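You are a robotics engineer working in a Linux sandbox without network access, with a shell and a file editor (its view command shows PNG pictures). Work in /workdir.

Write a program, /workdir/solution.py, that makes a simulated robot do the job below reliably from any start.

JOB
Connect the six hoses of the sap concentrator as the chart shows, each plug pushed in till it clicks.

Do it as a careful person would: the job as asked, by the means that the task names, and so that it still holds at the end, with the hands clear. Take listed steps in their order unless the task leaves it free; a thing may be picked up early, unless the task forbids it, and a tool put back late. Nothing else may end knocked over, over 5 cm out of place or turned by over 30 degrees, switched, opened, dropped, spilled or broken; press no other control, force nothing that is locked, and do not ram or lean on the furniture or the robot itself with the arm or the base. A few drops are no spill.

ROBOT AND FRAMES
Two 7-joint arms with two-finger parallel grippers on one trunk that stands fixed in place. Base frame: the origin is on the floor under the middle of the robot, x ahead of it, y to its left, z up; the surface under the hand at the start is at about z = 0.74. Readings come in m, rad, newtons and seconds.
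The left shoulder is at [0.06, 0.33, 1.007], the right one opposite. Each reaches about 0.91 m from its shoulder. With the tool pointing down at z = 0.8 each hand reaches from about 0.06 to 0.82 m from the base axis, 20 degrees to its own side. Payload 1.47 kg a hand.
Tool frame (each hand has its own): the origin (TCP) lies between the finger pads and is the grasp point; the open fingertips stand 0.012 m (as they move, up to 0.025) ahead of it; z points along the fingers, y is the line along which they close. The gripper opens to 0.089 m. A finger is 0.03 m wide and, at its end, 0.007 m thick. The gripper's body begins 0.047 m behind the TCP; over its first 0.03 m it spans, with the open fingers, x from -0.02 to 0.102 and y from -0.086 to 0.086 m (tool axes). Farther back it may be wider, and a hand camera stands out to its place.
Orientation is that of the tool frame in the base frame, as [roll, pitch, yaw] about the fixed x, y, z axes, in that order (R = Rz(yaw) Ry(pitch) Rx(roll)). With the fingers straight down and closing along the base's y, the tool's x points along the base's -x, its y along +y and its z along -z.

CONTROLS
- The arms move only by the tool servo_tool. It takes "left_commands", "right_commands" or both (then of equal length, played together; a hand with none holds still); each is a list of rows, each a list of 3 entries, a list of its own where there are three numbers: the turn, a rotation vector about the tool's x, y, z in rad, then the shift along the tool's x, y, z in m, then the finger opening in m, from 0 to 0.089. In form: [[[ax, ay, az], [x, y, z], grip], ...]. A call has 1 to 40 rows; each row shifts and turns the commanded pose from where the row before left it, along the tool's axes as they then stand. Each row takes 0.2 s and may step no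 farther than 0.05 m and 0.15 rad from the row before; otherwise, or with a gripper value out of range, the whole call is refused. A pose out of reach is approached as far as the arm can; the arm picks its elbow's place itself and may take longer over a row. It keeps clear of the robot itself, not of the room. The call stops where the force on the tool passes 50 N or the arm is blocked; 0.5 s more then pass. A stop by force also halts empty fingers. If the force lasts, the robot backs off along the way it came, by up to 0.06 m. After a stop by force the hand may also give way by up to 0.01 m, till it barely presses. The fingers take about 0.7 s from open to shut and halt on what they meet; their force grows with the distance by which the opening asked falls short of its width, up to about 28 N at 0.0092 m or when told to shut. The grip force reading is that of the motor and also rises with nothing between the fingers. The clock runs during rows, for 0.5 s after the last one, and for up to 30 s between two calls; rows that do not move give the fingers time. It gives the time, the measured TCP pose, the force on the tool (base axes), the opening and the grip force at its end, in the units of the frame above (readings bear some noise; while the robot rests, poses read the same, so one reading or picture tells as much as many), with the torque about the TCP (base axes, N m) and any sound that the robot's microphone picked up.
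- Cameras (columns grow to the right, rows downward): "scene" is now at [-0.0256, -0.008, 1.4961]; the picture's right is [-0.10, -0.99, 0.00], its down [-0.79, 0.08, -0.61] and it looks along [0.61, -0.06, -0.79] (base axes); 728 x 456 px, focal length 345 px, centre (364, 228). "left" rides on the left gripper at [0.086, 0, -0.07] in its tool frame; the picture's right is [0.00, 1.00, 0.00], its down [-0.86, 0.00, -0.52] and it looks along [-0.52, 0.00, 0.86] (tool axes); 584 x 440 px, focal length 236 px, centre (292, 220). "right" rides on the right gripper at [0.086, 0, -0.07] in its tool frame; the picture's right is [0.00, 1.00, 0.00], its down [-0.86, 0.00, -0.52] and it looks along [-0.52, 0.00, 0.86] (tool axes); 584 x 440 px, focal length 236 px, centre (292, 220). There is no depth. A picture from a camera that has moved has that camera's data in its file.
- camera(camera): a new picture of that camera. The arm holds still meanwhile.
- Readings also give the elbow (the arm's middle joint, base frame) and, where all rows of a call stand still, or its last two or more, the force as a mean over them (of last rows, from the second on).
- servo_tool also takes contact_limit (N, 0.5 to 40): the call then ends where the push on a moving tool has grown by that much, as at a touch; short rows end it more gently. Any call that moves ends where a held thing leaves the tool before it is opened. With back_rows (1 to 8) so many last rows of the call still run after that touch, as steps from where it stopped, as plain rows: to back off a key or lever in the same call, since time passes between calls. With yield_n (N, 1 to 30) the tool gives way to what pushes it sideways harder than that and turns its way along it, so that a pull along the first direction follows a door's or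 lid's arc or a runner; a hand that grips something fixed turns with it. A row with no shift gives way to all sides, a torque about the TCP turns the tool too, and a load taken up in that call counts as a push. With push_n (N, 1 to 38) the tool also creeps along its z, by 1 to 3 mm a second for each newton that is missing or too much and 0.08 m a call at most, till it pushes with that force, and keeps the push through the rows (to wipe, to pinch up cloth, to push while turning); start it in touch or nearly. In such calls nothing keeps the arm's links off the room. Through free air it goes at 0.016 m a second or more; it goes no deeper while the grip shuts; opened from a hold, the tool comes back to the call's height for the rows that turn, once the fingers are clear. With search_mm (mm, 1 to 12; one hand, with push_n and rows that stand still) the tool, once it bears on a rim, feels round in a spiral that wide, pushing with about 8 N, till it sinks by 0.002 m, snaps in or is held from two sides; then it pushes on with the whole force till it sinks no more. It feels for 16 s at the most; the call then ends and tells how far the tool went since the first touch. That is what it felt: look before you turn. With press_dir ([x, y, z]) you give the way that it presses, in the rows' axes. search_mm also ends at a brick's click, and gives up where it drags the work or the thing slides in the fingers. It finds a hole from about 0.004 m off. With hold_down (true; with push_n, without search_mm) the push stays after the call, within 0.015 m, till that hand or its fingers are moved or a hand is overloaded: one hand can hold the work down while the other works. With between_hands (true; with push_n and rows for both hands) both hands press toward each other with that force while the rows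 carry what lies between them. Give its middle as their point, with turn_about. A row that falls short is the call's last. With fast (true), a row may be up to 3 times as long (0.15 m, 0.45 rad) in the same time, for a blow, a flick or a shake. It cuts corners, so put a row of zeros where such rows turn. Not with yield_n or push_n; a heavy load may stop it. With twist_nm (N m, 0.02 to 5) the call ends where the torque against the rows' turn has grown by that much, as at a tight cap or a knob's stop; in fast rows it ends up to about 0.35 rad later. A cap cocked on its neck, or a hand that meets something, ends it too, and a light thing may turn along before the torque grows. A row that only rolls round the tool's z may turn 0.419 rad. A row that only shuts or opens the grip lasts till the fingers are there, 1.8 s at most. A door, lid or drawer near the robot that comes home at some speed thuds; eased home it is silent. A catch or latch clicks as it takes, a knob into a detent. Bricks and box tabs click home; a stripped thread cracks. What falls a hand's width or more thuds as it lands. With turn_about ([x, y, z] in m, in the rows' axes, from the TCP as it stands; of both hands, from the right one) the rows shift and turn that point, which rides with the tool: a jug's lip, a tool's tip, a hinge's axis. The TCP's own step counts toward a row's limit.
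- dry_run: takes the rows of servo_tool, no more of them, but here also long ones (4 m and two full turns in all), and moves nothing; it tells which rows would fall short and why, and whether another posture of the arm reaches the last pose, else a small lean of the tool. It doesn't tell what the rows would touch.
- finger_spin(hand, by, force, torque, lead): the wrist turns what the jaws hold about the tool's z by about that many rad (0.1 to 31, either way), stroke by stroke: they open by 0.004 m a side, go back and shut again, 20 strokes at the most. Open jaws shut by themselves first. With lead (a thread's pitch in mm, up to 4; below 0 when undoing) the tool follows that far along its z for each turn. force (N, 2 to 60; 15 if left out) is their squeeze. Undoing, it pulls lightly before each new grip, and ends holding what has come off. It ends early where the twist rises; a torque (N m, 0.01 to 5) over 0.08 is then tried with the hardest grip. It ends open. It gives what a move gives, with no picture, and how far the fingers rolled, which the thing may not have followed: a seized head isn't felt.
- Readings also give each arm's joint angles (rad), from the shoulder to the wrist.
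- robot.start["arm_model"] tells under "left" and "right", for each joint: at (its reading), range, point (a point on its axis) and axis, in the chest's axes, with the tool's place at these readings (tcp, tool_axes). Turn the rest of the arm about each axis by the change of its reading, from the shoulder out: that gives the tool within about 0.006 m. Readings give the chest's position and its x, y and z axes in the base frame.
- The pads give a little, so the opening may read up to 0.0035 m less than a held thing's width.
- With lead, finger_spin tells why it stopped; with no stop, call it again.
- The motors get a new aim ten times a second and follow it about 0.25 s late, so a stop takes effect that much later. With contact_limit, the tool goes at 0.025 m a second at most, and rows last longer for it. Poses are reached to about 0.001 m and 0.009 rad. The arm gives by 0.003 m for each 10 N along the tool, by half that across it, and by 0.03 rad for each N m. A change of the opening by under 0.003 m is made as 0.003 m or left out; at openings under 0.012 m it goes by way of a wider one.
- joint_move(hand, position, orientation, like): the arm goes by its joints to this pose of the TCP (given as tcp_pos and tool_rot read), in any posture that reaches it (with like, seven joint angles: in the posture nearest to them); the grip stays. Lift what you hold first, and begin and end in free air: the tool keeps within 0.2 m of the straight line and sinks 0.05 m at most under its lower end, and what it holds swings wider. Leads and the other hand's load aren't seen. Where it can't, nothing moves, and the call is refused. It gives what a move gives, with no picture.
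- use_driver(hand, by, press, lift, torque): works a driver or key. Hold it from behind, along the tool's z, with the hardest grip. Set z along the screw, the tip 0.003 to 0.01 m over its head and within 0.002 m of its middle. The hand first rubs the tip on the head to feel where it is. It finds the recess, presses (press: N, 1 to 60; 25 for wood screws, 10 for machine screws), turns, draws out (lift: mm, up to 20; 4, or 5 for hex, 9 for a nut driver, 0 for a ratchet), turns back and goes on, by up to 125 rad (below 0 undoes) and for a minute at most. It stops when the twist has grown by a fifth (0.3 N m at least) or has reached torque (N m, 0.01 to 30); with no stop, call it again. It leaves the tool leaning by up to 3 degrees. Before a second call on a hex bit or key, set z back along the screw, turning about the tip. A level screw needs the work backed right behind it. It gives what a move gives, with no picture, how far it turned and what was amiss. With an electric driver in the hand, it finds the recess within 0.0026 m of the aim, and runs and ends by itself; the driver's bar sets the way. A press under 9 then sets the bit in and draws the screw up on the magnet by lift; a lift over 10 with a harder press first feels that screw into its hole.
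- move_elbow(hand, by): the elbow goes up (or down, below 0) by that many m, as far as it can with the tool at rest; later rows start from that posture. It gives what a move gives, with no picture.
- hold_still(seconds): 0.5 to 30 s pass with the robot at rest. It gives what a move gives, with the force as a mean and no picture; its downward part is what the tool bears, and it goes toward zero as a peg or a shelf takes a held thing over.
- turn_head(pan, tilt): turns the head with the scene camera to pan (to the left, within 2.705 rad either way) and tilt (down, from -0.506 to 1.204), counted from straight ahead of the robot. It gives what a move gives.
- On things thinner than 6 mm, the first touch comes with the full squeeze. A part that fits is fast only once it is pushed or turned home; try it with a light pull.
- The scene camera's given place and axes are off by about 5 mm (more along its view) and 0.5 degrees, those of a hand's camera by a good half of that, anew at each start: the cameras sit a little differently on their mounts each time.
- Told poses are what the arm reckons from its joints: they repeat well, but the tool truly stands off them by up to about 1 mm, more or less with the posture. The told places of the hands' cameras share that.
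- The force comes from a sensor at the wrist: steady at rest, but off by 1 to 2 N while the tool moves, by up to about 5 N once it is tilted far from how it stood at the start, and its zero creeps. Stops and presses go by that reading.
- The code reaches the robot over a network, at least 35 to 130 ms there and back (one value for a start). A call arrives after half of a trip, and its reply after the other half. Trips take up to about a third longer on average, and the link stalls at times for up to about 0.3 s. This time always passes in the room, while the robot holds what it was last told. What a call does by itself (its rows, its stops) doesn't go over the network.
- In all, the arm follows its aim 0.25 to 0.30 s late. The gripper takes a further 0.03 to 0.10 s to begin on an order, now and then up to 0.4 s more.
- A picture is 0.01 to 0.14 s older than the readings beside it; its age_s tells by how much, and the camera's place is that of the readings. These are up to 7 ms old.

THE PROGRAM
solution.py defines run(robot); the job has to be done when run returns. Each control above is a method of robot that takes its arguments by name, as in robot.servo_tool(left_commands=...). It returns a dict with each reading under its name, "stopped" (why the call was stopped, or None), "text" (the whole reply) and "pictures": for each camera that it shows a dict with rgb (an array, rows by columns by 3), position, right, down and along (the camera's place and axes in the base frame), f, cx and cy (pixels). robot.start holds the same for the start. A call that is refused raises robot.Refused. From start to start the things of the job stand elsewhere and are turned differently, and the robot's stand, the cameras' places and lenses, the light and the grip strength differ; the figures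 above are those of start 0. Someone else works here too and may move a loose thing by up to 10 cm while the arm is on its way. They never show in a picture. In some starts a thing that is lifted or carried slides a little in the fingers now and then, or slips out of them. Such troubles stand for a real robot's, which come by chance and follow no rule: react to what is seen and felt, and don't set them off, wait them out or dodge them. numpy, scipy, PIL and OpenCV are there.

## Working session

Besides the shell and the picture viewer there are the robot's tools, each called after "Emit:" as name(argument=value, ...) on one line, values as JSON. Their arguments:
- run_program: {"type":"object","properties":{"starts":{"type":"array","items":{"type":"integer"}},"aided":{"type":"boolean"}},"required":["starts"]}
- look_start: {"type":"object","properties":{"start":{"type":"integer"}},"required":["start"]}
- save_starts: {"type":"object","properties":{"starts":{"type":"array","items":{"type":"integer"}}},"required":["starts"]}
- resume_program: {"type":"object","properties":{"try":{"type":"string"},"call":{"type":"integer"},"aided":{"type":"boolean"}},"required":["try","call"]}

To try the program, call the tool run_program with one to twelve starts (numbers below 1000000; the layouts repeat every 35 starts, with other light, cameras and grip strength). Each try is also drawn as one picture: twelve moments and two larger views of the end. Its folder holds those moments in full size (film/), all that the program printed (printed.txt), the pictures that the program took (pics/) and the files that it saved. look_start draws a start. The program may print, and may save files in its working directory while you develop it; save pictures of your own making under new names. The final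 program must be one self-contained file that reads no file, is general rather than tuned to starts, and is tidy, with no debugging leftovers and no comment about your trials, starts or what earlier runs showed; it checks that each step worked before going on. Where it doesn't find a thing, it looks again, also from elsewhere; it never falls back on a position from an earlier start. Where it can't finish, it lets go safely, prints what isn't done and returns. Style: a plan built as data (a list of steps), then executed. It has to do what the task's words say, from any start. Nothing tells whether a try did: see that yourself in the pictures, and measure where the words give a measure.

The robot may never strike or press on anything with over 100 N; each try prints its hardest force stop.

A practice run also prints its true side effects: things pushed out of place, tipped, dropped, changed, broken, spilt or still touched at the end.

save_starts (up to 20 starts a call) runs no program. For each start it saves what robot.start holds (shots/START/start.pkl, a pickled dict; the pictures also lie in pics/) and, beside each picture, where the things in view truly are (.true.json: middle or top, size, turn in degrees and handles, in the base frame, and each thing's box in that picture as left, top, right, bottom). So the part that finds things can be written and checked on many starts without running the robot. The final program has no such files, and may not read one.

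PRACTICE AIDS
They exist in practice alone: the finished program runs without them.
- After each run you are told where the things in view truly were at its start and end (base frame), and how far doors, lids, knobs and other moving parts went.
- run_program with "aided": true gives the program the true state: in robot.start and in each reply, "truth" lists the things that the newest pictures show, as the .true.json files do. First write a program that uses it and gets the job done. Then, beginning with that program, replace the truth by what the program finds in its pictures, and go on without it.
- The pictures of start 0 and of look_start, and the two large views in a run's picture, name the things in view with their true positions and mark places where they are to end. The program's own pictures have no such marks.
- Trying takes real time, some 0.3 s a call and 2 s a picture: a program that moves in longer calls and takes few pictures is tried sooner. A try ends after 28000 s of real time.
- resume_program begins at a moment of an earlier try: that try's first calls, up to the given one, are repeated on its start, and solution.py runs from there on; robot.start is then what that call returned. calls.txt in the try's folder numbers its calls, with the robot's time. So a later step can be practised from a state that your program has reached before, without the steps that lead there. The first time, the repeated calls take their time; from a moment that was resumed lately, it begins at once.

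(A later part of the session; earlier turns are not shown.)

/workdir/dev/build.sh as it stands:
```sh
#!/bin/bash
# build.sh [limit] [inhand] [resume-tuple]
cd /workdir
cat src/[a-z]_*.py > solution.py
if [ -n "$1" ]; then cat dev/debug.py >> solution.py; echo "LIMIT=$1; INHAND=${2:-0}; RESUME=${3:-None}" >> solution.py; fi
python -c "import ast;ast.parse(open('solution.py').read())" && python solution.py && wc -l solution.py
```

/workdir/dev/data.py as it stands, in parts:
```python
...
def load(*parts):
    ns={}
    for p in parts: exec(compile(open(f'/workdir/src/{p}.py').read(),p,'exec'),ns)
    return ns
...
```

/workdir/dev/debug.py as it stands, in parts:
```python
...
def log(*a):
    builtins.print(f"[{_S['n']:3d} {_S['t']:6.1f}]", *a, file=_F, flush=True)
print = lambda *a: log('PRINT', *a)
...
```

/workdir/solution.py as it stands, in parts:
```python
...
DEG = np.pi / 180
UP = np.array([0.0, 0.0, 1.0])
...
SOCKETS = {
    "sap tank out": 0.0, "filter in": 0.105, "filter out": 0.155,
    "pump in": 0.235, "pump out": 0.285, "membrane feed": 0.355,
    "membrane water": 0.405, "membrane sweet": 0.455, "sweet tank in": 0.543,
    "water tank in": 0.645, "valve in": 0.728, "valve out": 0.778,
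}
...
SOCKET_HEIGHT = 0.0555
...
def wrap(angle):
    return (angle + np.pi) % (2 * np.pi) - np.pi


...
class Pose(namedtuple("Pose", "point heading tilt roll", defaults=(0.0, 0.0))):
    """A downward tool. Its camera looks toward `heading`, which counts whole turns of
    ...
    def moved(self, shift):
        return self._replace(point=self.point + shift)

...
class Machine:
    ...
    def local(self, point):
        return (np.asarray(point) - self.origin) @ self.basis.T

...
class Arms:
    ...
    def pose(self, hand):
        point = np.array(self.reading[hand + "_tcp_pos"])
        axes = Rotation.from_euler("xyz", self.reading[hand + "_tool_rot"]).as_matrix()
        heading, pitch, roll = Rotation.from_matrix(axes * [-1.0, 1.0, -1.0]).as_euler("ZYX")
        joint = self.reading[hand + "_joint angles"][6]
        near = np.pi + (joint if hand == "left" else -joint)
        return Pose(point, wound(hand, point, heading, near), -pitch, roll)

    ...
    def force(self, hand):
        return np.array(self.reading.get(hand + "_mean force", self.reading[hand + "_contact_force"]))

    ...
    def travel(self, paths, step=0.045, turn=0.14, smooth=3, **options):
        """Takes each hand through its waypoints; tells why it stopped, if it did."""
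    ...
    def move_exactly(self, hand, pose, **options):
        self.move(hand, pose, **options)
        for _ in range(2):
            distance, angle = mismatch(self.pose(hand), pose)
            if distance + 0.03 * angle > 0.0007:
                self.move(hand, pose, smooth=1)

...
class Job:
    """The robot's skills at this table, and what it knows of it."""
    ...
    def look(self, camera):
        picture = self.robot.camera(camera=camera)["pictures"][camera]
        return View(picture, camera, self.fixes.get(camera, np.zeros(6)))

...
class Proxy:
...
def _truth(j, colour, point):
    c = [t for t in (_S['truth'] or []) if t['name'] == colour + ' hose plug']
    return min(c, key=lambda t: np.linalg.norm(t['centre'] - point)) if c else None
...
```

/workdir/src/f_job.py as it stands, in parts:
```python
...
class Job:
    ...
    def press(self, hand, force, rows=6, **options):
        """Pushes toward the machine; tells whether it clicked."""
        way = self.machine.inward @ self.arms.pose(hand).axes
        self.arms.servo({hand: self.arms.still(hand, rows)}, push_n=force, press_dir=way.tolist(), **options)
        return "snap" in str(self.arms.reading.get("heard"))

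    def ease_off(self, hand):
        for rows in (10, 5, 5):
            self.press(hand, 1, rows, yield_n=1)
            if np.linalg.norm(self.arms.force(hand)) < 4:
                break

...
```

View /workdir/runs/016_start0/film.png

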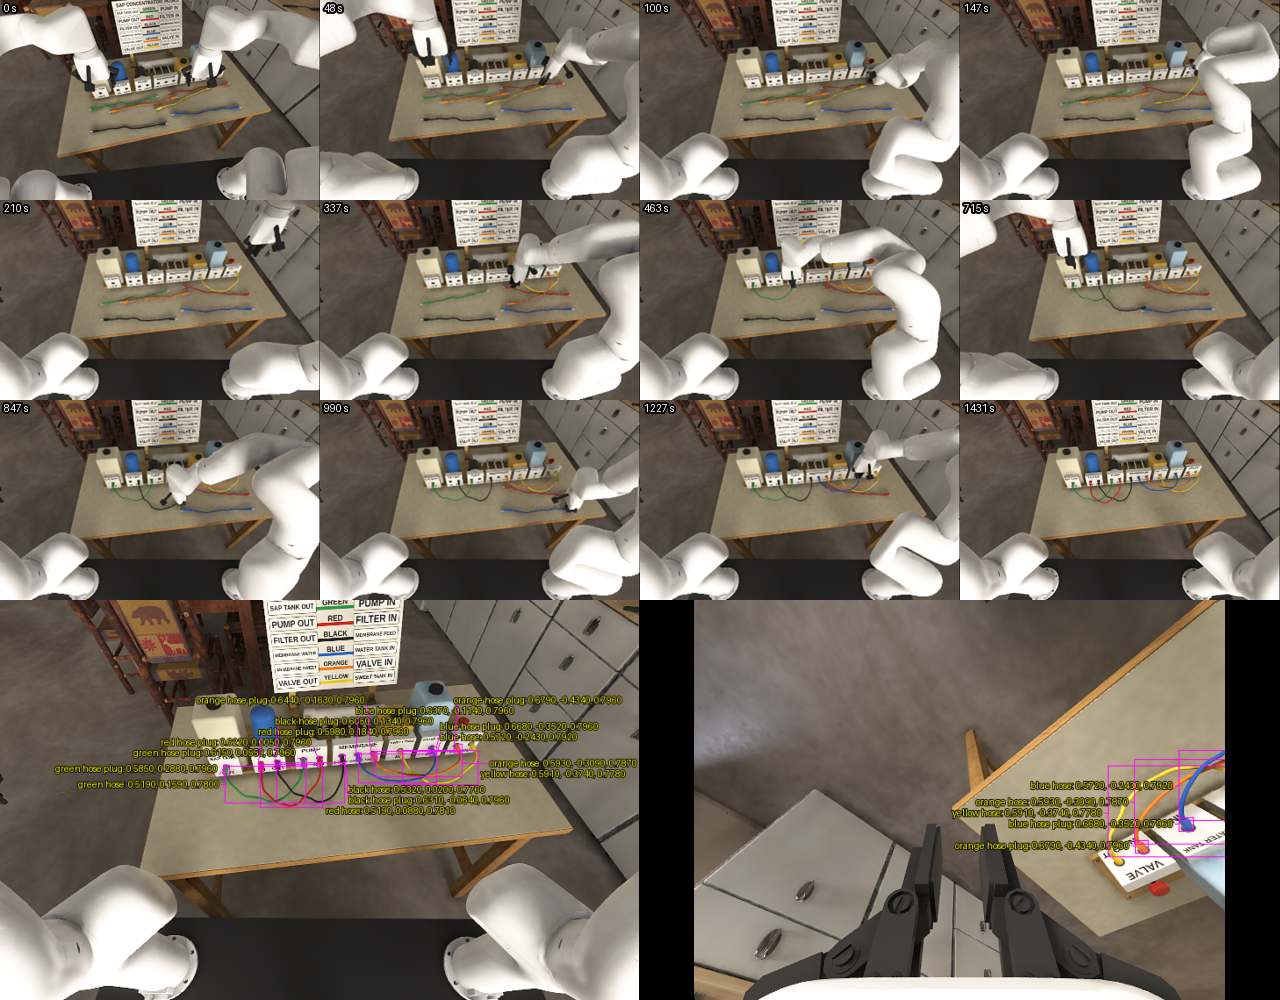

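```bash
cd /workdir && for s in 0 1 2 3; do echo "=== $s"; awk '/INHAND take/{t=$0} /SIGHT/{g=$0} /INHAND gate/{buf=g"\n"t"\n"$0; on=1; next} on{buf=buf"\n"$0} /did not click/{print buf; print ""; on=0} /SURVEY/{on=0}' runs/016_start$s/log.txt | cut -c1-150 | head -75; done
```

```text
=== 0
[115  220.1]   SIGHT pitch 5.2 moved [4.4 0.2 1.8] err [-0.8  1.2  2.2] 90
[122  228.1]   INHAND take [-19.5   0.   22.5] err [-0.8 -0.1  1.7] 90
[125  243.3]   INHAND gate [-19.5   0.   22.5] err [ 1.9 -1.2  1.4] 85
[126  245.2]    servo r 5  [728.2  45.1  76.2] F [ 0.3  0.3 -0.1] w 13.9
[127  246.0]    servo r 1  [728.5  43.6  76.2] F [0.2 0.  0. ] w 13.9
[128  246.9]    servo r 1  [728.1  45.   76.3] F [ 0.1  0.1 -0.7] w 13.9
[129  248.8]    servo r 6 {'push_n': 10} [728.   37.5  76.4] F [-0.6  7.   1.4] w 13.9
[130  255.6]    servo r 6 {'push_n': 10, 'search_mm': 6} [728.9  31.6  81.1] F [-0.3  7.6  0. ] w 13.9 STOP stopped in row 6 (right hand): it sank and
[130  255.6]       ['the right tool went since the first touch: [0.0061, -0.0002, 0.0047]', 'stopped in row 6 (right hand): it sank and bears again, o
[131  257.5]    servo r 6 {'push_n': 22} [729.   30.7  81.3] F [-2.  18.   3.3] w 13.9
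[132  259.3]    servo r 6 {'push_n': 32} [729.   29.5  81.5] F [-1.5 29.1  2.6] w 13.9
[133  261.1]    servo r 6 {'push_n': 38} [728.8  25.6  81.2] F [-1.2 34.3  0.9] w 13.9
[134  263.0]    servo r 6 {'push_n': 38} [728.8  21.4  81.3] F [-0.5 34.9 -0.8] w 13.9
[135  265.6]    servo r 10 {'push_n': 1} [728.5  22.4  78.4] F [ 2.3  5.6 -5.6] w 13.9
[136  267.3]    servo r 5 {'push_n': 1} [728.5  22.6  78.1] F [ 0.1  0.9 -2.1] w 13.9
[137  269.9]    servo r 10  [729.4  54.2  77.1] F [ 0.3 -0.1 -0.3] w 13.9
[137  269.9] PRINT orange hose: the plug did not click

[235  443.5]   SIGHT pitch 7.6 moved [-0.7  0.1  3.3] err [-0.9 -1.   3. ] 90
[243  452.4]   INHAND take [-18.7  -0.   22.3] err [-0.5  1.2  2.4] 90
[245  462.9]   INHAND gate [-18.7  -0.   22.3] err [ 0.1 -0.6  2. ] 82
[246  464.6]    servo r 5  [234.8  43.1  76.1] F [0.1 0.  0. ] w 14.4
[247  466.5]    servo r 6 {'push_n': 10} [234.   37.6  75.1] F [1.2 6.9 1.6] w 14.4
[248  477.7]    servo r 6 {'push_n': 10, 'search_mm': 6} [236.1  31.3  81. ] F [0.1 7.6 0.4] w 14.4 STOP stopped in row 6 (right hand): it sank and be
[248  477.7]       ['the right tool went since the first touch: [0.0064, -0.0014, 0.006]', 'stopped in row 6 (right hand): it sank and bears again, or
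[249  479.6]    servo r 6 {'push_n': 22} [235.5  30.1  81.4] F [ 3.  17.1  3.5] w 13.9
[250  481.4]    servo r 6 {'push_n': 32} [235.2  28.6  81.3] F [ 2.5 29.1  2.9] w 13.9
[251  483.3]    servo r 6 {'push_n': 38} [235.3  25.3  81.2] F [ 1.5 34.7  0.9] w 13.9
[252  485.1]    servo r 6 {'push_n': 38} [235.5  24.   81.3] F [ 0.9 36.3 -0.7] w 13.9
[253  487.8]    servo r 10 {'push_n': 1} [236.8  26.6  78.6] F [-2.6  7.  -4.8] w 13.9
[254  489.4]    servo r 5 {'push_n': 1} [236.7  26.8  78.3] F [-0.1  2.2 -2.4] w 13.9
[255  491.9]    servo r 9  [235.9  52.2  78.1] F [ 0.3 -0.4  0.2] w 13.9
[255  491.9] PRINT green hose: the plug did not click

[390  769.7]   SIGHT pitch 9.9 moved [ 4.5 -1.   3.4] err [-0.2 -0.2  3.6] 90
[398  778.5]   INHAND take [-18.1  -0.   22.6] err [ 0.5 -0.9  2.9] 90
[400  786.7]   INHAND gate [-18.1  -0.   22.6] err [ 1.4 -1.7  3.2] 80
[401  788.4]    servo r 5  [356.   43.1  76.9] F [ 0.3 -0.5 -0.1] w 13.9
[402  789.3]    servo r 1  [355.   43.1  77. ] F [ 0.2 -0.2  0. ] w 13.9
[403  790.1]    servo r 1  [354.9  42.9  75.7] F [ 0.4 -0.4 -0.2] w 13.9
[404  792.0]    servo r 6 {'push_n': 10} [353.7  35.4  73.8] F [0.9 6.5 1.1] w 13.9
[405  803.4]    servo r 6 {'push_n': 10, 'search_mm': 6} [363.4  35.5  72.5] F [0.  7.8 0.7] w 13.9
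[405  803.4]       ['the right tool went since the first touch: [0.0012, -0.0096, -0.0014]', 'stops so far: 1, the hardest at 55 N']
[406  806.0]    servo r 10 {'push_n': 1} [363.4  36.3  73.9] F [ 0.5  1.8 -0.5] w 13.9
[407  807.9]    servo r 6  [363.4  52.2  74. ] F [ 0.6 -0.2 -0.2] w 13.9
[407  807.9] PRINT black hose: the plug did not click

[421  842.3]   SIGHT pitch 7.1 moved [ 1.8 -2.2  2.8] err [-2.4 -0.3  3. ] 90
[427  849.2]   INHAND take [-18.4  -0.   22.3] err [-2.5 -1.3  2.7] 90
[429  857.3]   INHAND gate [-18.4  -0.   22.3] err [-1.3 -1.7  2.5] 82
[430  859.1]    servo r 5  [355.8  43.2  76.3] F [ 0.4 -0.2  0. ] w 13.9
[431  860.0]    servo r 1  [354.3  44.3  76.2] F [ 0.5 -0.1 -0.3] w 13.9
[432  860.8]    servo r 1  [354.8  42.6  76.1] F [ 0.5 -0.2 -0.5] w 13.9
[433  862.6]    servo r 6 {'push_n': 10} [354.2  38.5  74. ] F [0.8 7.5 1. ] w 13.9
[434  873.8]    servo r 6 {'push_n': 10, 'search_mm': 6} [355.3  33.1  81.9] F [0.1 7.5 0.3] w 13.9 STOP stopped in row 6 (right hand): it sank and be
[434  873.8]       ['the right tool went since the first touch: [0.0056, -0.0001, 0.0079]', 'stops so far: 1, the hardest at 55 N', 'stopped in row 6 
[435  875.7]    servo r 6 {'push_n': 22} [354.9  32.2  82.3] F [ 2.2 17.8  4.1] w 13.9
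[436  877.5]    servo r 6 {'push_n': 32} [354.9  30.8  82.2] F [ 1.7 28.9  3.1] w 13.9
[437  879.3]    servo r 6 {'push_n': 38} [354.9  26.7  82. ] F [ 1.3 34.1  1.4] w 13.9
[438  881.2]    servo r 6 {'push_n': 38} [354.9  24.6  82. ] F [ 1.1 35.7  0.6] w 13.9
[439  884.0]    servo r 10 {'push_n': 1} [355.6  26.8  79.8] F [-1.1  6.6 -5.4] w 13.9
[440  885.7]    servo r 5 {'push_n': 1} [355.6  26.9  79.6] F [-0.   2.  -2.7] w 13.9
[441  888.1]    servo r 9  [355.2  51.7  78.9] F [ 0.5 -0.3  0.3] w 13.9
[441  888.1] PRINT black hose: the plug did not click

[483  982.9]   SIGHT pitch 6.0 moved [0.9 0.1 2.4] err [-0.2  0.1  2.4] 90
[491  991.6]   INHAND take [-18.8  -0.   22.4] err [ 0.  -0.5  1.8] 90
[494 1003.0]   INHAND gate [-18.8  -0.   22.4] err [ 1.1 -1.5  1.9] 84
[495 1004.8]    servo r 5  [404.8  43.2  75.8] F [ 0.2 -0.7  0.2] w 13.9
[496 1006.6]    servo r 6 {'push_n': 10} [405.   37.3  75.6] F [1.1 7.  1.7] w 13.9
[497 1013.3]    servo r 6 {'push_n': 10, 'search_mm': 6} [405.6  31.4  80.7] F [-0.1  7.4  0.6] w 13.9 STOP stopped in row 6 (right hand): it sank and
[497 1013.3]       ['the right tool went since the first touch: [0.0059, 0.0002, 0.005]', 'stops so far: 1, the hardest at 55 N', 'stopped in row 6 (r
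[498 1015.2]    servo r 6 {'push_n': 22} [405.4  30.8  81.3] F [ 2.  18.1  4.5] w 13.9
[499 1017.0]    servo r 6 {'push_n': 32} [405.4  29.3  80.9] F [ 1.8 29.3  2.8] w 13.9
[500 1018.8]    servo r 6 {'push_n': 38} [405.6  27.   81.2] F [ 1.1 35.1  1.4] w 13.9
=== 1
[ 72  162.5]   SIGHT pitch 7.2 moved [-0.4  1.2  3.1] err [-0.5 -0.1  2.4] 90
[ 78  169.7]   INHAND take [-18.8   0.   23.1] err [0.7 0.1 1.7] 90
[ 81  179.7]   INHAND gate [-18.8   0.   23.1] err [ 0.  -0.3  2.1] 83
[ 82  181.5]    servo l 5  [-0.3 43.9 76.5] F [-0.3 -0.3 -0.2] w 14.0
[ 83  183.4]    servo l 6 {'push_n': 10} [ 0.7 38.1 75.5] F [-0.6  7.3  1.2] w 14.0
[ 84  190.3]    servo l 6 {'push_n': 10, 'search_mm': 6} [ 1.1 32.4 82. ] F [-0.5  7.5  0. ] w 14.0 STOP stopped in row 6 (left hand): it sank and bea
[ 84  190.3]       ['the left tool went since the first touch: [0.0056, -0.0012, 0.0065]', 'stopped in row 6 (left hand): it sank and bears again, or 
[ 85  192.2]    servo l 6 {'push_n': 22} [ 1.3 31.4 82.2] F [-2.2 17.7  3.6] w 14.0
[ 86  194.2]    servo l 6 {'push_n': 32} [ 1.4 29.6 82.3] F [-1.5 28.8  2.9] w 14.0
[ 87  196.0]    servo l 6 {'push_n': 38} [ 1.3 24.5 82. ] F [-1.3 34.   0.6] w 14.0
[ 88  198.4]    servo l 6 {'push_n': 38} [ 0.1 17.7 79.4] F [-4.1 25.4  2.8] w 14.0
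[ 89  201.1]    servo l 10 {'push_n': 1} [ 0.1 19.7 79. ] F [ 0.7  5.2 -4.1] w 14.0
[ 90  202.8]    servo l 5 {'push_n': 1} [ 0.  19.8 79. ] F [ 0.4  2.3 -2. ] w 14.0
[ 91  205.7]    servo l 11  [-1.  52.8 78.2] F [-0.2 -0.5 -0.3] w 14.0
[ 91  205.7] PRINT green hose: the plug did not click

[276  579.1]   SIGHT pitch 11.2 moved [ 0.7 -0.1  4.6]
[282  586.4]   INHAND take [-16.6   0.   23.2]
[285  601.7]   INHAND gate [-16.6   0.   23.2]
[286  603.6]    servo r 5  [778.3  41.5  76.9] F [ 0.2 -0.7 -0.1] w 14.0
[287  605.5]    servo r 6 {'push_n': 10} [779.2  34.   75.9] F [-0.3  6.7  1.3] w 14.0
[288  622.4]    servo r 6 {'push_n': 10, 'search_mm': 6} [780.1  32.8  83.9] F [-0.3  7.4  0.6] w 14.0
[288  622.4]       ['the right tool went since the first touch: [0.0013, -0.0012, 0.0082]']
[289  624.2]    servo r 6 {'push_n': 22} [780.7  28.3  84. ] F [-1.4 15.5  4.2] w 14.0
[290  626.1]    servo r 6 {'push_n': 32} [780.7  26.9  84.1] F [-1.7 28.5  2.9] w 14.0
[291  628.0]    servo r 6 {'push_n': 38} [780.8  23.2  84. ] F [-1.2 34.7  1.2] w 14.0
[292  629.9]    servo r 6 {'push_n': 38} [780.7  18.8  83.9] F [-0.2 35.1 -0.3] w 14.0
[293  632.6]    servo r 10 {'push_n': 1} [780.   20.8  82.8] F [ 2.9  6.  -3.9] w 14.0
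[294  634.3]    servo r 5 {'push_n': 1} [780.1  20.8  82.7] F [ 0.7  2.1 -1.9] w 14.0
[295  637.0]    servo r 10  [780.7  50.1  83.5] F [ 0.4 -0.6 -0.1] w 14.0
[295  637.0] PRINT yellow hose: the plug did not click

=== 2
[189  358.6]   SIGHT pitch 0.0 moved [1.  0.5 0. ] err [-0.4 -0.6  0. ] 90
[196  366.3]   INHAND take [-20.7   0.   22.4] err [-0.4  0.7 -0.5] 90
[199  377.4]   INHAND gate [-20.7   0.   22.4] err [-0.   0.3 -0.2] 91
[200  379.2]    servo l 5  [454.4  45.5  75.8] F [-0.2  0.1  0. ] w 14.0
[201  380.1]    servo l 1  [455.5  45.2  75.7] F [-0.  -0.2 -0.1] w 14.0
[202  381.9]    servo l 6 {'push_n': 10} [455.   34.5  76.7] F [-2.5  5.3  1.8] w 14.0
[203  382.7]    servo l 6 {'push_n': 22} [455.1  34.4  76.6] F [-0.   6.9  1. ] w 14.0
[204  383.5]    servo l 6 {'push_n': 32} [455.   34.2  76.6] F [-0.5  8.4  1.4] w 14.0
[205  384.3]    servo l 6 {'push_n': 38} [454.9  34.   76.6] F [1.  7.7 1. ] w 14.0
[206  385.1]    servo l 6 {'push_n': 38} [455.   33.9  76.8] F [0.6 9.8 1.6] w 14.0
[207  387.7]    servo l 10 {'push_n': 1} [454.3  34.9  76.5] F [ 1.5  2.3 -0.7] w 14.0
[208  389.7]    servo l 7  [453.6  52.8  77. ] F [-0.3 -0.3 -0.4] w 14.0
[208  389.7] PRINT orange hose: the plug did not click

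=== 3
[245  476.3]   SIGHT pitch 0.0 moved [1.5 0.2 0. ] err [-1.7 -0.5  0.6] 90
[253  486.0]   INHAND take [-21.6   0.   21.8] err [-1.3 -0.1  0.2] 90
[255  512.7]   INHAND gate [-21.6   0.   21.8] err [-1.5 -0.6  0.8] 93
[256  514.4]    servo l 5  [ 0.4 46.1 75.8] F [-0.5  0.1  0.2] w 14.1
[257  515.2]    servo l 1  [-0.8 46.2 76. ] F [-0.3  0.1  0.3] w 14.1
[258  516.1]    servo l 1  [ 1.5 46.9 74.4] F [-0.   0.3  0.2] w 14.1
[259  517.9]    servo l 6 {'push_n': 10} [ 0.1 36.5 75. ] F [-0.6  5.8  2.2] w 14.1
[260  519.7]    servo l 6 {'push_n': 22} [-0.1 29.9 75.4] F [-0.8 16.3  3.9] w 14.1
[261  521.5]    servo l 6 {'push_n': 32} [ 0.  26.8 75.5] F [-0.8 27.6  3.6] w 14.1
[262  523.3]    servo l 6 {'push_n': 38} [-0.3 21.9 75.4] F [-0.9 33.6  2.3] w 14.1 STOP stopped in row 6 (left hand): the force on the tool passed it
[263  524.5]    servo l 6 {'push_n': 38} [-0.3 21.7 75. ] F [-0.6 16.3  6.2] w 14.1 STOP stopped in row 4 (left hand): the force on the tool passed it
[264  527.1]    servo l 10 {'push_n': 1} [-0.5 22.  74.9] F [-0.1  1.2  0.7] w 14.1
[265  530.0]    servo l 11  [-0.3 54.  75. ] F [-0.2  0.   0.1] w 14.1
[265  530.0] PRINT green hose: the plug did not click
```

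```bash
cd /workdir && cat > dev/ins.py <<'EOF'
"""ins.py run [starts]: one line per insertion"""
import sys,re,glob
run=sys.argv[1]; sts=sys.argv[2].split(',') if len(sys.argv)>2 else sorted((d.split('start')[-1] for d in glob.glob(f'/workdir/runs/{run}_start*')),key=int)
for st in sts:
    print('== start',st); cur=None
    for l in open(f'/workdir/runs/{run}_start{st}/log.txt'):
        l=l.rstrip(); n=int(l[1:].split()[0]) if l.startswith('[') else 0
        if 'MOVE' in l: w=l.split('MOVE')[1].split(); head=f"{n:3d} {w[1][:3]} {w[2][0]}"; sight=''
        elif 'SIGHT' in l: sight='p'+l.split('pitch')[1].split()[0]
        elif 'INHAND gate' in l:
            v=re.findall(r'-?\d+\.?\d*',l.split('gate')[1]); cur=f"{head} {sight} off{v[0]} "+(f"e{v[3]},{v[4]},{v[5]} t{v[6]}" if len(v)>3 else '')+' |'
        elif cur and 'push_n' in l:
            m=re.search(r"push_n': (\d+)(.*?)\} \[(.*?)\] F \[(.*?)\]",l); d=m.group(3).split()[1]; F=m.group(4).split()[1]
            cur+=f" {m.group(1)}{'s' if 'search' in m.group(2) else ''}:{d}/{float(F):.0f}"+('!' if 'passed its' in l else '')+('*' if 'snap' in l else '')
        elif cur and ('SURVEY' in l or 'PRINT' in l): print(cur+(' FAIL' if 'PRINT' in l else '')); cur=None
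EOF
python dev/ins.py 016 | cut -c1-150
```

```text
== start 0
 55 yel r p0.0 off-21.3  | 10:35.7/6 22:28.8/16 32:23.3/27* 1:24.7/5 1:24.9/2
 82 yel r p0.0 off-22.3  | 10:32.3/4 22:28.6/17 32:23.1/26* 1:24.4/5 1:24.5/0
109 ora r p5.2 off-19.5 e1.9,-1.2,1.4 t85 | 10:37.5/7 10s:31.6/8 22:30.7/18 32:29.5/29 38:25.6/34 38:21.4/35 1:22.4/6 1:22.6/1 FAIL
145 ora r p0.0 off-22.1 e-1.1,-1.2,0.1 t91 | 10:36.7/6 22:30.6/16 32:24./25* 1:24.7/4 1:24.9/2
171 ora r p4.8 off-20.1 e1.2,-0.7,1.1 t85 | 10:37.5/7 10s:31.3/7 22:25.9/16 32:18.8/25* 1:19.5/4 1:19.5/0
201 gre l p0.0 off-21.4 e-0.3,0.3,-0.3 t90 | 10:34.8/5 22:27.4/16 32:21.5/27* 1:22.9/5 1:22.9/1
229 gre r p7.6 off-18.7 e0.1,-0.6,2. t82 | 10:37.6/7 10s:31.3/8 22:30.1/17 32:28.6/29 38:25.3/35 38:24./36 1:26.6/7 1:26.8/2 FAIL
310 gre r p0.0 off-20.8 e-0.8,-0.9,-0.7 t90 | 10:34.8/6 22:27.7/16 32:21.6/27* 1:23./5 1:23.1/2
339 bla l p0.0 off-21.3 e-0.3,0.2,0.3 t92 | 10:34.6/5 22:27.5/16 32:22.2/27* 1:23.6/5 1:23.7/1
384 bla r p9.9 off-18.1 e1.4,-1.7,3.2 t80 | 10:35.4/6 10s:35.5/8 1:36.3/2 FAIL
415 bla r p7.1 off-18.4 e-1.3,-1.7,2.5 t82 | 10:38.5/8 10s:33.1/8 22:32.2/18 32:30.8/29 38:26.7/34 38:24.6/36 1:26.8/7 1:26.9/2 FAIL
449 bla r p-6.5 off-23.7 e-2.2,-1.5,0. t93 | 10:37.8/6 22:31.9/16 32:25.2/25* 1:26./4 1:26.1/1
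477 blu r p6.0 off-18.8 e1.1,-1.5,1.9 t84 | 10:37.3/7 10s:31.4/7 22:30.8/18 32:29.3/29 38:27./35 38:26.1/36 1:28.1/6 1:28.3/2 FAIL
512 blu r p-5.5 off-22.9 e-0.8,-1.1,-0.2 t89 | 10:37.3/5 22:29.8/16 32:24./27* 1:25.2/4 1:25.3/1
540 blu r p0.0 off-20.6 e-0.5,-1.2,0.3 t96 | 10:34.2/6 22:31.7/18 32:26.1/26 38:19.6/32! 38:19.4/28! 1:19.4/1 FAIL
570 blu r p6.5 off-19. e0.1,-1.3,2.3 t84 | 10:38.2/7 10s:32./7 22:25.9/15 32:19.9/26* 1:22.5/5 1:22.6/0
598 red r p9.6 off-18. e0.8,-1.6,2.7 t82 | 10:36.2/7 10s:36.1/8 1:36.3/2 FAIL
628 red l p0.0 off-21.1 e-0.2,-0.,-0.3 t90 | 10:30.5/3 22:22.6/15* 1:22.9/3
656 red l p0.0 off-21.4 e-0.7,0.3,-0.2 t91 | 10:34.5/5 22:27.2/16 32:21.7/27* 1:22.9/5 1:23./1
== start 1
 66 gre l p7.2 off-18.8 e0.,-0.3,2.1 t83 | 10:38.1/7 10s:32.4/8 22:31.4/18 32:29.6/29 38:24.5/34 38:17.7/25 1:19.7/5 1:19.8/2 FAIL
 99 gre r p0.0 off-21.1 e-0.,-0.2,-0.8 t90 | 10:34.7/5 22:27.5/16 32:21.7/27* 1:23./5 1:23.1/1
130 gre l p0.0 off-20.2 e-1.7,-0.1,-0.8 t90 | 10:34.7/6 22:27.6/16 32:22.5/27* 1:24./5 1:24.1/2
157 bla r p0.0 off-21.3 e-0.2,0.5,0.3 t90 | 10:35./5 22:27.9/16 32:21.8/26* 1:23.1/5 1:23.3/2
185 bla l p0.0 off-21.3 e-0.4,0.,-0.5 t90 | 10:34.8/6 22:27.8/16 32:21.7/27* 1:23.1/5 1:23.2/2
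213 blu r p0.0 off-21.3 e-0.,0.4,-0. t90 | 10:34.6/6 22:27.5/16 32:22.1/27* 1:23.1/4 1:23.4/1
244 blu r p0.0 off-20.3 e-0.5,1.,-0.1 t90 | 10:35.7/4 22:26.9/14 32:21.7/27* 1:22.8/4 1:22.7/1
270 yel r p11.2 off-16.6  | 10:34./7 10s:32.8/7 22:28.3/16 32:26.9/28 38:23.2/35 38:18.8/35 1:20.8/6 1:20.8/2 FAIL
303 yel r p0.0 off-20.9  | 10:33.8/5 22:23.8/13* 1:24.2/3
383 yel r p4.2 off-19.4  | 10:38./7 10s:31.9/7 22:26.5/15 32:22.5/28 38:15.8/32* 1:17./6 1:17.1/1
413 red r p0.0 off-21.6 e-0.9,0.8,-0.2 t90 | 10:34.7/5 22:24.3/14* 1:25.1/3
440 red l p0.0 off-21.1 e0.3,-0.8,-0.6 t90 | 10:30./3 22:22.7/15* 1:23.4/3
468 ora r p0.0 off-20.9 e-1.6,0.3,-0.7 t90 | 10:31.4/3 22:23.3/14* 1:23.5/3
495 ora r p0.0 off-21.3 e-1.8,0.9,-0.2 t90 | 10:36.2/6 22:28.5/15 32:22.9/25* 1:24.2/4 1:24.3/2
== start 2
 35 gre l p0.0 off-21.2 e-0.1,0.4,-1.1 t92 | 10:34.5/6 22:28.7/17 32:22.8/25* 1:23.9/4 1:23.9/1
 81 gre r p0.0 off-21.4 e-0.6,0.6,-0.6 t90 | 10:35.7/6 22:28.8/16 32:23.2/26* 1:24./5 1:24.1/2
108 blu r p0.0 off-21.1 e-1.1,0.6,-1. t93 | 10:34.3/6 22:28./16 32:24.9/28 38:20.8/34* 1:21.8/5 1:21.8/1
156 blu l p0.0 off-21. e-0.2,0.2,-0.9 t90 | 10:34./5 22:22.8/14* 1:23.1/3
183 ora l p0.0 off-20.7 e-0.,0.3,-0.2 t91 | 10:34.5/5 22:34.4/7 32:34.2/8 38:34./8 38:33.9/10 1:34.9/2 FAIL
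216 ora r p0.0 off-22. e-0.9,0.3,-0.4 t90 | 10:37.2/5 22:28.3/14 32:22.7/27* 1:24./5 1:24.2/1
247 ora r p0.0 off-20.8 e-0.2,0.3,-0.1 t93 | 10:34.3/5 22:28.3/16 32:25.3/27 38:18.5/32* 1:20.4/5 1:20.5/1
279 bla l p0.0 off-21.2 e0.7,0.3,-0.8 t92 | 10:33.7/5 22:26.5/15 32:21.5/27* 1:22.6/4 1:22.7/1
308 bla r p0.0 off-21.1 e-0.1,0.9,-0.2 t90 | 10:34.8/6 22:27.5/16 32:22.4/27* 1:23.5/5 1:23.6/1
336 yel r p0.0 off-20.8  | 10:37.1/5 22:27.7/14 32:22.8/26* 1:23.9/4 1:24./2
365 yel r p4.4 off-20.  | 10:39.7/7 10s:32.5/8 22:26.8/15 32:20.3/26* 1:21.5/4 1:21.5/1
394 red r p0.0 off-20.9 e0.9,0.5,-0. t90 | 10:33.6/6 22:26.8/16 32:21.5/27* 1:22.5/5 1:22.6/2
425 red l p0.0 off-21.9 e0.3,0.1,-0.4 t90 | 10:36.1/5 22:28.5/16 32:22.7/26* 1:24.2/5 1:24.3/1
== start 3
 67 red r p0.0 off-21.1 e-1.1,-0.6,0.1 t90 | 10:35.9/5 22:28.1/16 32:23.1/26* 1:24.2/5 1:24.4/1
 96 red l p0.0 off-21.3 e-0.7,0.,-0.8 t90 | 10:30.8/3 22:23.1/15* 1:23.4/3
146 ora r p0.0 off-21.7 e-1.2,0.1,0.5 t90 | 10:36.4/6 22:29.2/16 32:23.1/26* 1:24./4 1:24.1/1
212 gre r p0.0 off-20.8 e-0.4,-0.6,0.3 t90 | 10:34.1/5 22:26.9/16 32:22./27* 1:23./5 1:23.1/1
239 gre l p0.0 off-21.6 e-1.5,-0.6,0.8 t93 | 10:36.5/6 22:29.9/16 32:26.8/28 38:21.9/34! 38:21.7/16! 1:22./1 FAIL
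273 yel r p0.0 off-21.2  | 10:37./5 22:29.1/15 32:23.4/26* 1:24.3/5 1:24.4/2
303 yel r p0.0 off-21.3  | 10:35.9/5 22:29.4/17 32:26.4/28 38:20.3/33* 1:22.4/6 1:22.5/1
332 blu r p0.0 off-21.6 e-0.1,-0.,0.1 t91 | 10:35.2/5 22:27.7/16 32:22.2/27* 1:23.6/5 1:23.6/2
362 blu r p0.0 off-20.9 e-2.2,0.1,0.6 t90 | 10:36./5 22:28.3/16 32:23.2/27* 1:24.4/5 1:24.5/2
390 bla l p0.0 off-20.7 e-1.5,-0.3,0.5 t90 | 10:33.4/4 22:23.7/14* 1:24./2
419 bla r p0.0 off-21.3 e-0.5,0.3,-0.6 t90 | 10:34.6/6 22:27.5/16 32:25.8/28 38:18.2/33* 1:19.8/6 1:19.9/1
446 gre l p0.0 off-21.1 e-1.7,-0.1,0.1 t90 | 10:35.4/6 22:28.2/16 32:22.6/26* 1:23.8/4 1:23.9/0
474 ora r p0.0 off-21.4 e-0.5,-0.3,-0. t90 | 10:34.6/5 22:27.3/16 32:22./27* 1:23.6/5 1:23.6/2
== start 4
 88 blu r p0.0 off-22.1 e-1.7,-0.5,-0.1 t90 | 10:36.5/5 22:29.2/16 32:23.7/27* 1:24.9/5 1:24.9/1
119 blu l p0.0 off-21.3 e-0.5,-0.2,-0.6 t93 | 10:34.3/5 22:27.5/16 32:21.3/27* 1:23.2/5 1:23.3/2
146 ora r p0.0 off-21.2 e-1.7,-0.2,-0.7 t90 | 10:35.2/5 22:27.6/16 32:22.5/27* 1:23.8/5 1:23.9/1
175 ora l p0.0 off-21.4 e-1.4,0.2,-0.6 t90 | 10:32.3/4 22:27.5/16 32:22.4/27* 1:23.6/5 1:23.7/2
201 bla l p0.0 off-20.9 e-1.1,0.5,-0.7 t90 | 10:34.2/6 22:26.9/16 32:21.3/27* 1:22.6/5 1:22.7/1
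230 bla r p0.0 off-20.7 e-1.3,-0.7,-0.1 t90 | 10:34.8/5 22:27.6/16 32:21.9/27* 1:23.3/5 1:23.4/1
256 gre l p0.0 off-20.6 e-3.6,-0.4,-1.3 t93 | 10:34.8/6 22:29.1/17 32:22.1/25* 1:23.4/4 1:23.5/1
287 gre l p0.0 off-20.9 e-1.9,-0.2,-0.1 t90 | 10:35.2/5 22:28.2/16 32:24.4/28 38:19.8/30!* 1:24.5/7! 1:24.6/1
352 yel r p0.0 off-21.3  | 10:35.8/5 22:28.7/16 32:23./26* 1:24.3/5 1:24.4/2
379 yel r p0.0 off-21.6  | 10:37.2/6 22:30./16 32:27.4/28 38:21.3/33* 1:23.5/7 1:23.5/0
409 red l p0.0 off-21.2 e-1.3,-0.7,-1.1 t90 | 10:31.8/4 22:22.8/14* 1:23.5/3
437 red l p0.0 off-21. e-1.,1.1,-0.8 t90 | 10:31.3/4 22:23.1/15* 1:23.9/2
== start 5
 36 gre l p0.0 off-20.9 e-0.7,-0.4,1.1 t90 | 10:36.9/5 22:28.7/14 32:22.8/26* 1:23.9/4 1:23.9/1
 65 gre r p0.0 off-21.4 e0.2,-0.3,0.3 t90 | 10:30.9/3 22:22.9/14* 1:23.3/3
112 red r p0.0 off-21.5 e-0.9,0.,1.1 t90 | 10:37.7/6 22:28.8/14 32:23.1/26* 1:24.4/5 1:24.5/1
143 red l p0.0 off-21. e0.2,0.5,-0.1 t91 | 10:34.5/6 22:27.5/16 32:21.5/26* 1:22.7/5 1:22.7/1
172 bla r p0.0 off-21.2 e-1.1,-0.8,0.7 t90 | 10:34.1/4 22:24.7/14* 1:25./2
199 bla l p0.0 off-21.8 e0.6,0.4,0.5 t90 | 10:40.7/8 10s:29.6/7 22:24.6/16* 1:24.9/3
227 yel r p0.0 off-22.6  | 10:36.1/5 22:27.7/14 32:22.4/27* 1:23.5/4 1:23.5/1
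256 yel r p0.0 off-20.9  | 10:35.1/5 22:27.8/16 32:21.7/25* 1:22.6/4 1:22.6/1
284 blu r p0.0 off-20.7 e0.2,-0.3,1. t90 | 10:34./4 22:26.2/15 32:20.3/27* 1:19.9/-1!
312 blu l p0.0 off-21. e-0.6,0.5,0.4 t90 | 10:35.3/6 22:28./15 32:22.7/27* 1:23.3/6 1:23.4/1
```

```bash
cd /workdir && grep -n "INHAND gate" runs/016_start3/log.txt | head -20; sed -n '/^\[255/,/^\[273/p' runs/016_start3/log.txt | cut -c1-200
cat > dev/x_ins.py <<'EOF'

def run(robot):
    robot = Proxy(robot); j = Job(robot); A = j.arms
    st = pickle.load(open(RESUME[0], 'rb')); e = [e for e in st if e['kind'] == 'inhand' and e['n'] == RESUME[1]][0]
    mv = [m for m in st if m['kind'] == 'move' and m['n'] < RESUME[1]][-1]
    hand, offset, socket = e['hand'], e['offset'], mv['socket']; A.grip[hand] = 0.0; M = j.machine
    heading = A.pose(hand).heading
    def home(dt=0, dyaw=0, dz=0, dy=0):
        h = Pose(M.socket(socket) + dz / 1000 * UP + dy / 1000 * M.right, heading + wrap(M.heading - heading) + dyaw * DEG, e['tilt'] + dt * DEG, 0.0)
        return h.moved(-h.axes @ offset)
    def state():
        p = A.pose(hand); fr = M.local(p.point + p.axes @ offset) * 1000 - [SOCKETS[socket] * 1000, 0, SOCKET_HEIGHT * 1000]
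        return f"front {np.round(fr,1)} tilt {(p.tilt - e['tilt']) / DEG:.1f} yaw {wrap(p.heading - M.heading) / DEG:.1f} F {np.round(M.basis @ A.force(hand),1)} T {np.round(M.basis @ np.array(A.reading[hand + '_ft_torque']),2)} {A.reading.get('heard') or ''} {(A.reading['stopped'] or '')[:60]}"
    def truth():
        j.look(hand); p = A.pose(hand); t = _truth(j, e['colour'], p.point)
        return f"truth front {np.round(M.local(t['centre']) * 1000 - [SOCKETS[socket] * 1000, 6.5, SOCKET_HEIGHT * 1000], 1)} tilt {t['tilt']}" if t else 'none'
    P = builtins.print
    exec(open('/workdir/dev/x_body.py').read(), {**globals(), **locals()})
EOF
cat > dev/x_body.py <<'EOF'
for var in [(0,0,0,0),(1.5,0,0,0),(-1.5,0,0,0),(-3,0,0,0)]:
    h=home(*var); P('variant',var)
    A.move_exactly(hand,h.moved(-0.022*M.inward),step=0.012); P(truth())
    for togo in (15,12,10,8,6,5,4):
        A.travel({hand:[h.moved(-togo/1000*M.inward)]},step=0.002,smooth=1); P(' ',togo,state())
        if abs(A.force(hand)@M.inward)>22 or A.reading.get('heard'): break
    A.travel({hand:[h.moved(-0.022*M.inward)]},step=0.003,smooth=1)
EOF
dev/build.sh 40 1 "('/workdir/runs/016_start3/log.pkl',255)" && cat dev/x_ins.py >> solution.py
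```

```text
68:[ 82  159.8]   INHAND gate [-21.1   0.   21.9] err [-1.1 -0.6  0.1] 90
96:[112  215.6]   INHAND gate [-21.3  -0.   21.8] err [-0.7  0.  -0.8] 90
143:[163  306.1]   INHAND gate [-21.7  -0.   22.1] err [-1.2  0.1  0.5] 90
202:[227  438.0]   INHAND gate [-20.8   0.   22. ] err [-0.4 -0.6  0.3] 90
228:[255  512.7]   INHAND gate [-21.6   0.   21.8] err [-1.5 -0.6  0.8] 93
263:[290  583.8]   INHAND gate [-21.2  -0.   21.7]
289:[318  630.4]   INHAND gate [-21.3   0.   21.8]
317:[348  684.2]   INHAND gate [-21.6  -0.   21.7] err [-0.1 -0.   0.1] 91
345:[378  742.4]   INHAND gate [-20.9  -0.   22. ] err [-2.2  0.1  0.6] 90
372:[407  796.4]   INHAND gate [-20.7  -0.   21.7] err [-1.5 -0.3  0.5] 90
396:[433  842.4]   INHAND gate [-21.3   0.   21.8] err [-0.5  0.3 -0.6] 90
423:[462  899.8]   INHAND gate [-21.1  -0.   21.6] err [-1.7 -0.1  0.1] 90
447:[488  947.2]   INHAND gate [-21.4   0.   21.9] err [-0.5 -0.3 -0. ] 90
[255  512.7]   INHAND gate [-21.6   0.   21.8] err [-1.5 -0.6  0.8] 93
[256  514.4]    servo l 5  [ 0.4 46.1 75.8] F [-0.5  0.1  0.2] w 14.1
[257  515.2]    servo l 1  [-0.8 46.2 76. ] F [-0.3  0.1  0.3] w 14.1
[258  516.1]    servo l 1  [ 1.5 46.9 74.4] F [-0.   0.3  0.2] w 14.1
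[259  517.9]    servo l 6 {'push_n': 10} [ 0.1 36.5 75. ] F [-0.6  5.8  2.2] w 14.1
[260  519.7]    servo l 6 {'push_n': 22} [-0.1 29.9 75.4] F [-0.8 16.3  3.9] w 14.1
[261  521.5]    servo l 6 {'push_n': 32} [ 0.  26.8 75.5] F [-0.8 27.6  3.6] w 14.1
[262  523.3]    servo l 6 {'push_n': 38} [-0.3 21.9 75.4] F [-0.9 33.6  2.3] w 14.1 STOP stopped in row 6 (left hand): the force on the tool passed its limit at 52 N (the readings are from after the 
[263  524.5]    servo l 6 {'push_n': 38} [-0.3 21.7 75. ] F [-0.6 16.3  6.2] w 14.1 STOP stopped in row 4 (left hand): the force on the tool passed its limit at 66 N (the readings are from after the 
[264  527.1]    servo l 10 {'push_n': 1} [-0.5 22.  74.9] F [-0.1  1.2  0.7] w 14.1
[265  530.0]    servo l 11  [-0.3 54.  75. ] F [-0.2  0.   0.1] w 14.1
[265  530.0] PRINT green hose: the plug did not click
[266  534.2]    servo l 11 {'contact_limit': 8} [ -0.3 140.3  95.4] F [-0.1  0.  -0.1] w 14.1
[267  538.0]    servo l 16 {'contact_limit': 3} [  0.3 139.7  27. ] F [-0.4  0.1  1.9] w 14.1
[268  539.3]    servo l 2  [  0.2 140.1  26.7] F [-0.5  0.1  0.7] w 22.1
[269  542.2]    servo l 9  [ 10.4 139.8 302.6] F [ 10.8  -5.9 -12.7] w 25.2
[270  543.8]    joint l 0  [ 91.6 162.8 347.8] F [-0.3  0.4  0.3] w 22.1 STOP stopped (left hand): the held thing left the tool; the commanded pose is now the measured one HEARD thud
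[270  543.8] PRINT stopped (left hand): the held thing left the tool; the commanded pose is now the measured one
[271  546.2]    joint r 0  [660.5 164.9 350.1] F [-0.2 -0.4 -0.3] w 22.1
[273  546.2] SURVEY 4 gre1/67 red0/72 bla2/67 blu2/67 ora1/67 yel2/67
1480 solution.py
```

Emit:
resume_program(try="runs/016_start3", call=255, aided=true)

```text
start 3: the program ran to its end; ended at 551 s after 35 calls; force stops 0; side effects: sap green hose a is still touched; picture: runs/017_start3/film.png
truly, at the start (base frame, m): green hose middle [0.418, -0.004, 0.744]; green hose plug middle [0.491, 0.17, 0.747], turned -23.0 degrees; green hose plug middle [0.349, -0.179, 0.747], turned -20.0 degrees; red hose middle [0.533, -0.47, 0.744]; red hose plug middle [0.525, -0.282, 0.747], turned 4.0 degrees; red hose plug middle [0.54, -0.659, 0.747], turned 4.0 degrees; black hose middle [0.485, 0.112, 0.744]; black hose plug middle [0.54, 0.293, 0.747], turned -13.0 degrees; black hose plug middle [0.429, -0.068, 0.747], turned -14.0 degrees; blue hose middle [0.408, -0.279, 0.744]; blue hose plug middle [0.479, -0.105, 0.747], turned -21.0 degrees; blue hose plug middle [0.337, -0.454, 0.747], turned -21.0 degrees; orange hose middle [0.605, 0.157, 0.744]; orange hose plug middle [0.656, 0.338, 0.747], turned -13.0 degrees; orange hose plug middle [0.555, -0.025, 0.747], turned -13.0 degrees; yellow hose middle [0.496, -0.35, 0.744]
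truly, at the end (base frame, m): green hose middle [0.58, 0.1, 0.787]; green hose plug middle [0.674, 0.208, 0.793], turned 170.0 degrees; green hose plug middle [0.647, -0.025, 0.796], turned -119.0 degrees; red hose middle [0.567, 0.037, 0.776]; red hose plug middle [0.638, -0.075, 0.796], turned 56.0 degrees; red hose plug middle [0.671, 0.102, 0.796], turned 82.0 degrees; black hose middle [0.484, 0.112, 0.744]; black hose plug middle [0.54, 0.293, 0.747], turned -17.0 degrees; black hose plug middle [0.43, -0.068, 0.747], turned -17.0 degrees; blue hose middle [0.47, -0.371, 0.747]; blue hose plug middle [0.479, -0.184, 0.747], turned -176.0 degrees; blue hose plug middle [0.418, -0.55, 0.747], turned -32.0 degrees; orange hose middle [0.491, -0.352, 0.764]; orange hose plug middle [0.45, -0.529, 0.748], turned 5.0 degrees; orange hose plug middle [0.607, -0.242, 0.796], turned 155.0 degrees; yellow hose middle [0.498, -0.352, 0.744]
variant (0, 0, 0, 0)
truth front [ 0.3 20.  -1.1] tilt 93
  15 front [-0.3 15.4 -0.3] tilt 0.2 yaw 0.0 F [ 0.1  0.8 -0.8] T [-0.02  0.07 -0.02]  
  12 front [-0.1 13.9 -0.4] tilt -0.2 yaw 0.1 F [-0.3  5.4  0.4] T [-0.07  0.03  0.  ]  
  10 front [-0.2 12.4 -0.6] tilt -0.1 yaw -0.0 F [-0.2 10.3  1.6] T [-0.14  0.04  0.01]  
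  8 front [-0.1  8.4 -0.7] tilt -0.5 yaw 0.1 F [-0.8 12.   2.2] T [-0.17  0.03  0.02]  
  6 front [ 0.   7.8 -0.5] tilt -0.5 yaw -0.2 F [-0.8 16.3  3.8] T [-0.43  0.04  0.12]  
  5 front [-0.   7.5 -0.5] tilt -0.5 yaw -0.2 F [-0.8 21.9  5.1] T [-0.46  0.03  0.  ]  
  4 front [-0.1  7.4 -0.5] tilt -0.4 yaw -0.1 F [-1.2 29.1  7.2] T [-0.48  0.05  0.03]  
variant (1.5, 0, 0, 0)
truth front [ 0.5 21.  -2.1] tilt 89
  15 front [ 0.5 18.2 -1.2] tilt 1.1 yaw -0.1 F [-0.2  7.4  2.2] T [-0.06  0.06 -0.03]  
  12 front [ 0.4 18.2 -1.4] tilt 0.3 yaw -0.2 F [-0.4 21.2  6.2] T [-0.16  0.05 -0.04]  
  10 front [ 0.3 16.6 -6.4] tilt 0.6 yaw 0.0 F [-0.1 28.6  2.6] T [-0.42  0.04  0.  ]  
variant (-1.5, 0, 0, 0)
truth front [ 0.8 23.  -2.1] tilt 82
  15 front [ 0.1 15.9 -0.6] tilt -1.9 yaw 0.1 F [-0.   2.5  0.6] T [-0.01  0.08 -0.02]  
  12 front [ 0.  16.  -0.7] tilt -1.9 yaw 0.2 F [-0.2 10.7  2.5] T [-0.11  0.02  0.  ]  
  10 front [ 0.1 15.9 -0.8] tilt -2.1 yaw -0.3 F [-1.1 26.5  8.5] T [-0.25  0.06  0.04]  
variant (-3, 0, 0, 0)
truth front [-0.1 23.1 -1.1] tilt 81
  15 front [ 0.9 15.9  0.1] tilt -2.8 yaw -0.1 F [-0.1  1.1 -0.2] T [-0.01  0.06 -0.01]  
  12 front [ 0.8 15.9 -0.2] tilt -3.6 yaw 0.2 F [ 0.2 10.8  3.5] T [-0.11  0.09 -0.04]  
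  10 front [ 0.7 15.9 -0.3] tilt -3.7 yaw 0.0 F [ 0.7 25.9  9.4] T [-0.31  0.1  -0.03]
```

```bash
cd /workdir && cat > dev/x_body.py <<'EOF'
h=home(); A.move_exactly(hand,h.moved(-0.023*M.inward),step=0.012)
for f in (10,22,32,38,38):
    j.press(hand,f,yield_n=2); P(f,state()); 
    if f>30: P('   ',truth())
    if A.reading['stopped']: P([l for l in A.reading['text'].split('\n') if not l.startswith(('left', 'right', 'chest', 'head', 't:'))])
    if A.reading.get('heard'): break
j.ease_off(hand); P(state()); P(truth())
for k in range(5):
    A.travel({hand:[A.pose(hand).moved(-0.0015*M.inward)]},smooth=1); P('pull',state())
P(truth())
EOF
```

```text
(no output)
```

Emit:
resume_program(try="runs/016_start3", call=255, aided=true)

```text
start 3: the program ran to its end; ended at 532 s after 18 calls; force stops 0; side effects: sap green hose a is still touched; picture: runs/018_start3/film.png
truly, at the start (base frame, m): green hose middle [0.418, -0.004, 0.744]; green hose plug middle [0.491, 0.17, 0.747], turned -23.0 degrees; green hose plug middle [0.349, -0.179, 0.747], turned -20.0 degrees; red hose middle [0.533, -0.47, 0.744]; red hose plug middle [0.525, -0.282, 0.747], turned 4.0 degrees; red hose plug middle [0.54, -0.659, 0.747], turned 4.0 degrees; black hose middle [0.485, 0.112, 0.744]; black hose plug middle [0.54, 0.293, 0.747], turned -13.0 degrees; black hose plug middle [0.429, -0.068, 0.747], turned -14.0 degrees; blue hose middle [0.408, -0.279, 0.744]; blue hose plug middle [0.479, -0.105, 0.747], turned -21.0 degrees; blue hose plug middle [0.337, -0.454, 0.747], turned -21.0 degrees; orange hose middle [0.605, 0.157, 0.744]; orange hose plug middle [0.656, 0.338, 0.747], turned -13.0 degrees; orange hose plug middle [0.555,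 -0.025, 0.747], turned -13.0 degrees; yellow hose middle [0.496, -0.35, 0.744]
truly, at the end (base frame, m): green hose middle [0.587, 0.1, 0.783]; green hose plug middle [0.688, 0.206, 0.796], turned 30.0 degrees; green hose plug middle [0.647, -0.025, 0.796], turned -122.0 degrees; red hose middle [0.567, 0.037, 0.776]; red hose plug middle [0.638, -0.075, 0.796], turned 56.0 degrees; red hose plug middle [0.671, 0.102, 0.796], turned 82.0 degrees; black hose middle [0.484, 0.112, 0.744]; black hose plug middle [0.54, 0.293, 0.747], turned -17.0 degrees; black hose plug middle [0.43, -0.068, 0.747], turned -17.0 degrees; blue hose middle [0.47, -0.371, 0.747]; blue hose plug middle [0.479, -0.184, 0.747], turned -176.0 degrees; blue hose plug middle [0.418, -0.55, 0.747], turned -32.0 degrees; orange hose middle [0.491, -0.352, 0.764]; orange hose plug middle [0.45, -0.529, 0.748], turned 5.0 degrees; orange hose plug middle [0.607, -0.242, 0.796], turned 155.0 degrees; yellow hose middle [0.498, -0.352, 0.744]
10 front [-0.1 13.3 -0.7] tilt -0.5 yaw 0.2 F [-0.6  6.4  2.6] T [-0.05  0.03  0.02]  
22 front [-0.3  7.2 -0.6] tilt -1.6 yaw 0.1 F [-0.7 16.   3.7] T [-0.33  0.02  0.02]  
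32 front [-0.2  4.4 -1.3] tilt -3.7 yaw -0.0 F [-0.6 27.7  3.7] T [-0.58  0.05  0.01]  
    truth front [ 0.3  3.7 -1.1] tilt 92
38 front [-0.2 -1.5 -0.9] tilt -2.2 yaw 0.0 F [-0.7 34.1  1.5] T [ 0.16 -0.01  0.06] snap 
    truth front [-0.1  1.8 -1.1] tilt 92
front [-0.3 -1.3  0.2] tilt -2.1 yaw 0.0 F [-0.6  0.3  1.5] T [0.03 0.06 0.  ]  
truth front [-0.1  1.8 -0.1] tilt 90
pull front [-0.3 -1.3  0.2] tilt -2.0 yaw 0.0 F [-0.5 -2.8 -0.5] T [0.03 0.06 0.  ]  
pull front [-0.3 -1.3  0.2] tilt -1.8 yaw 0.1 F [-0.6 -7.6 -2.5] T [0.07 0.03 0.  ]  
pull front [-0.4 -1.3  0.2] tilt -1.6 yaw 0.0 F [  0.1 -11.1  -3.8] T [ 0.1   0.07 -0.01]  
pull front [-0.4 -1.2  0.1] tilt -1.4 yaw 0.0 F [  0.  -16.3  -6. ] T [ 0.15  0.06 -0.01]  
pull front [-0.  -0.5  0.1] tilt -1.4 yaw 0.0 F [ -0.4 -15.9  -5.1] T [ 0.13  0.09 -0.01]  
truth front [ 0.1  2.7 -0.1] tilt 90
```

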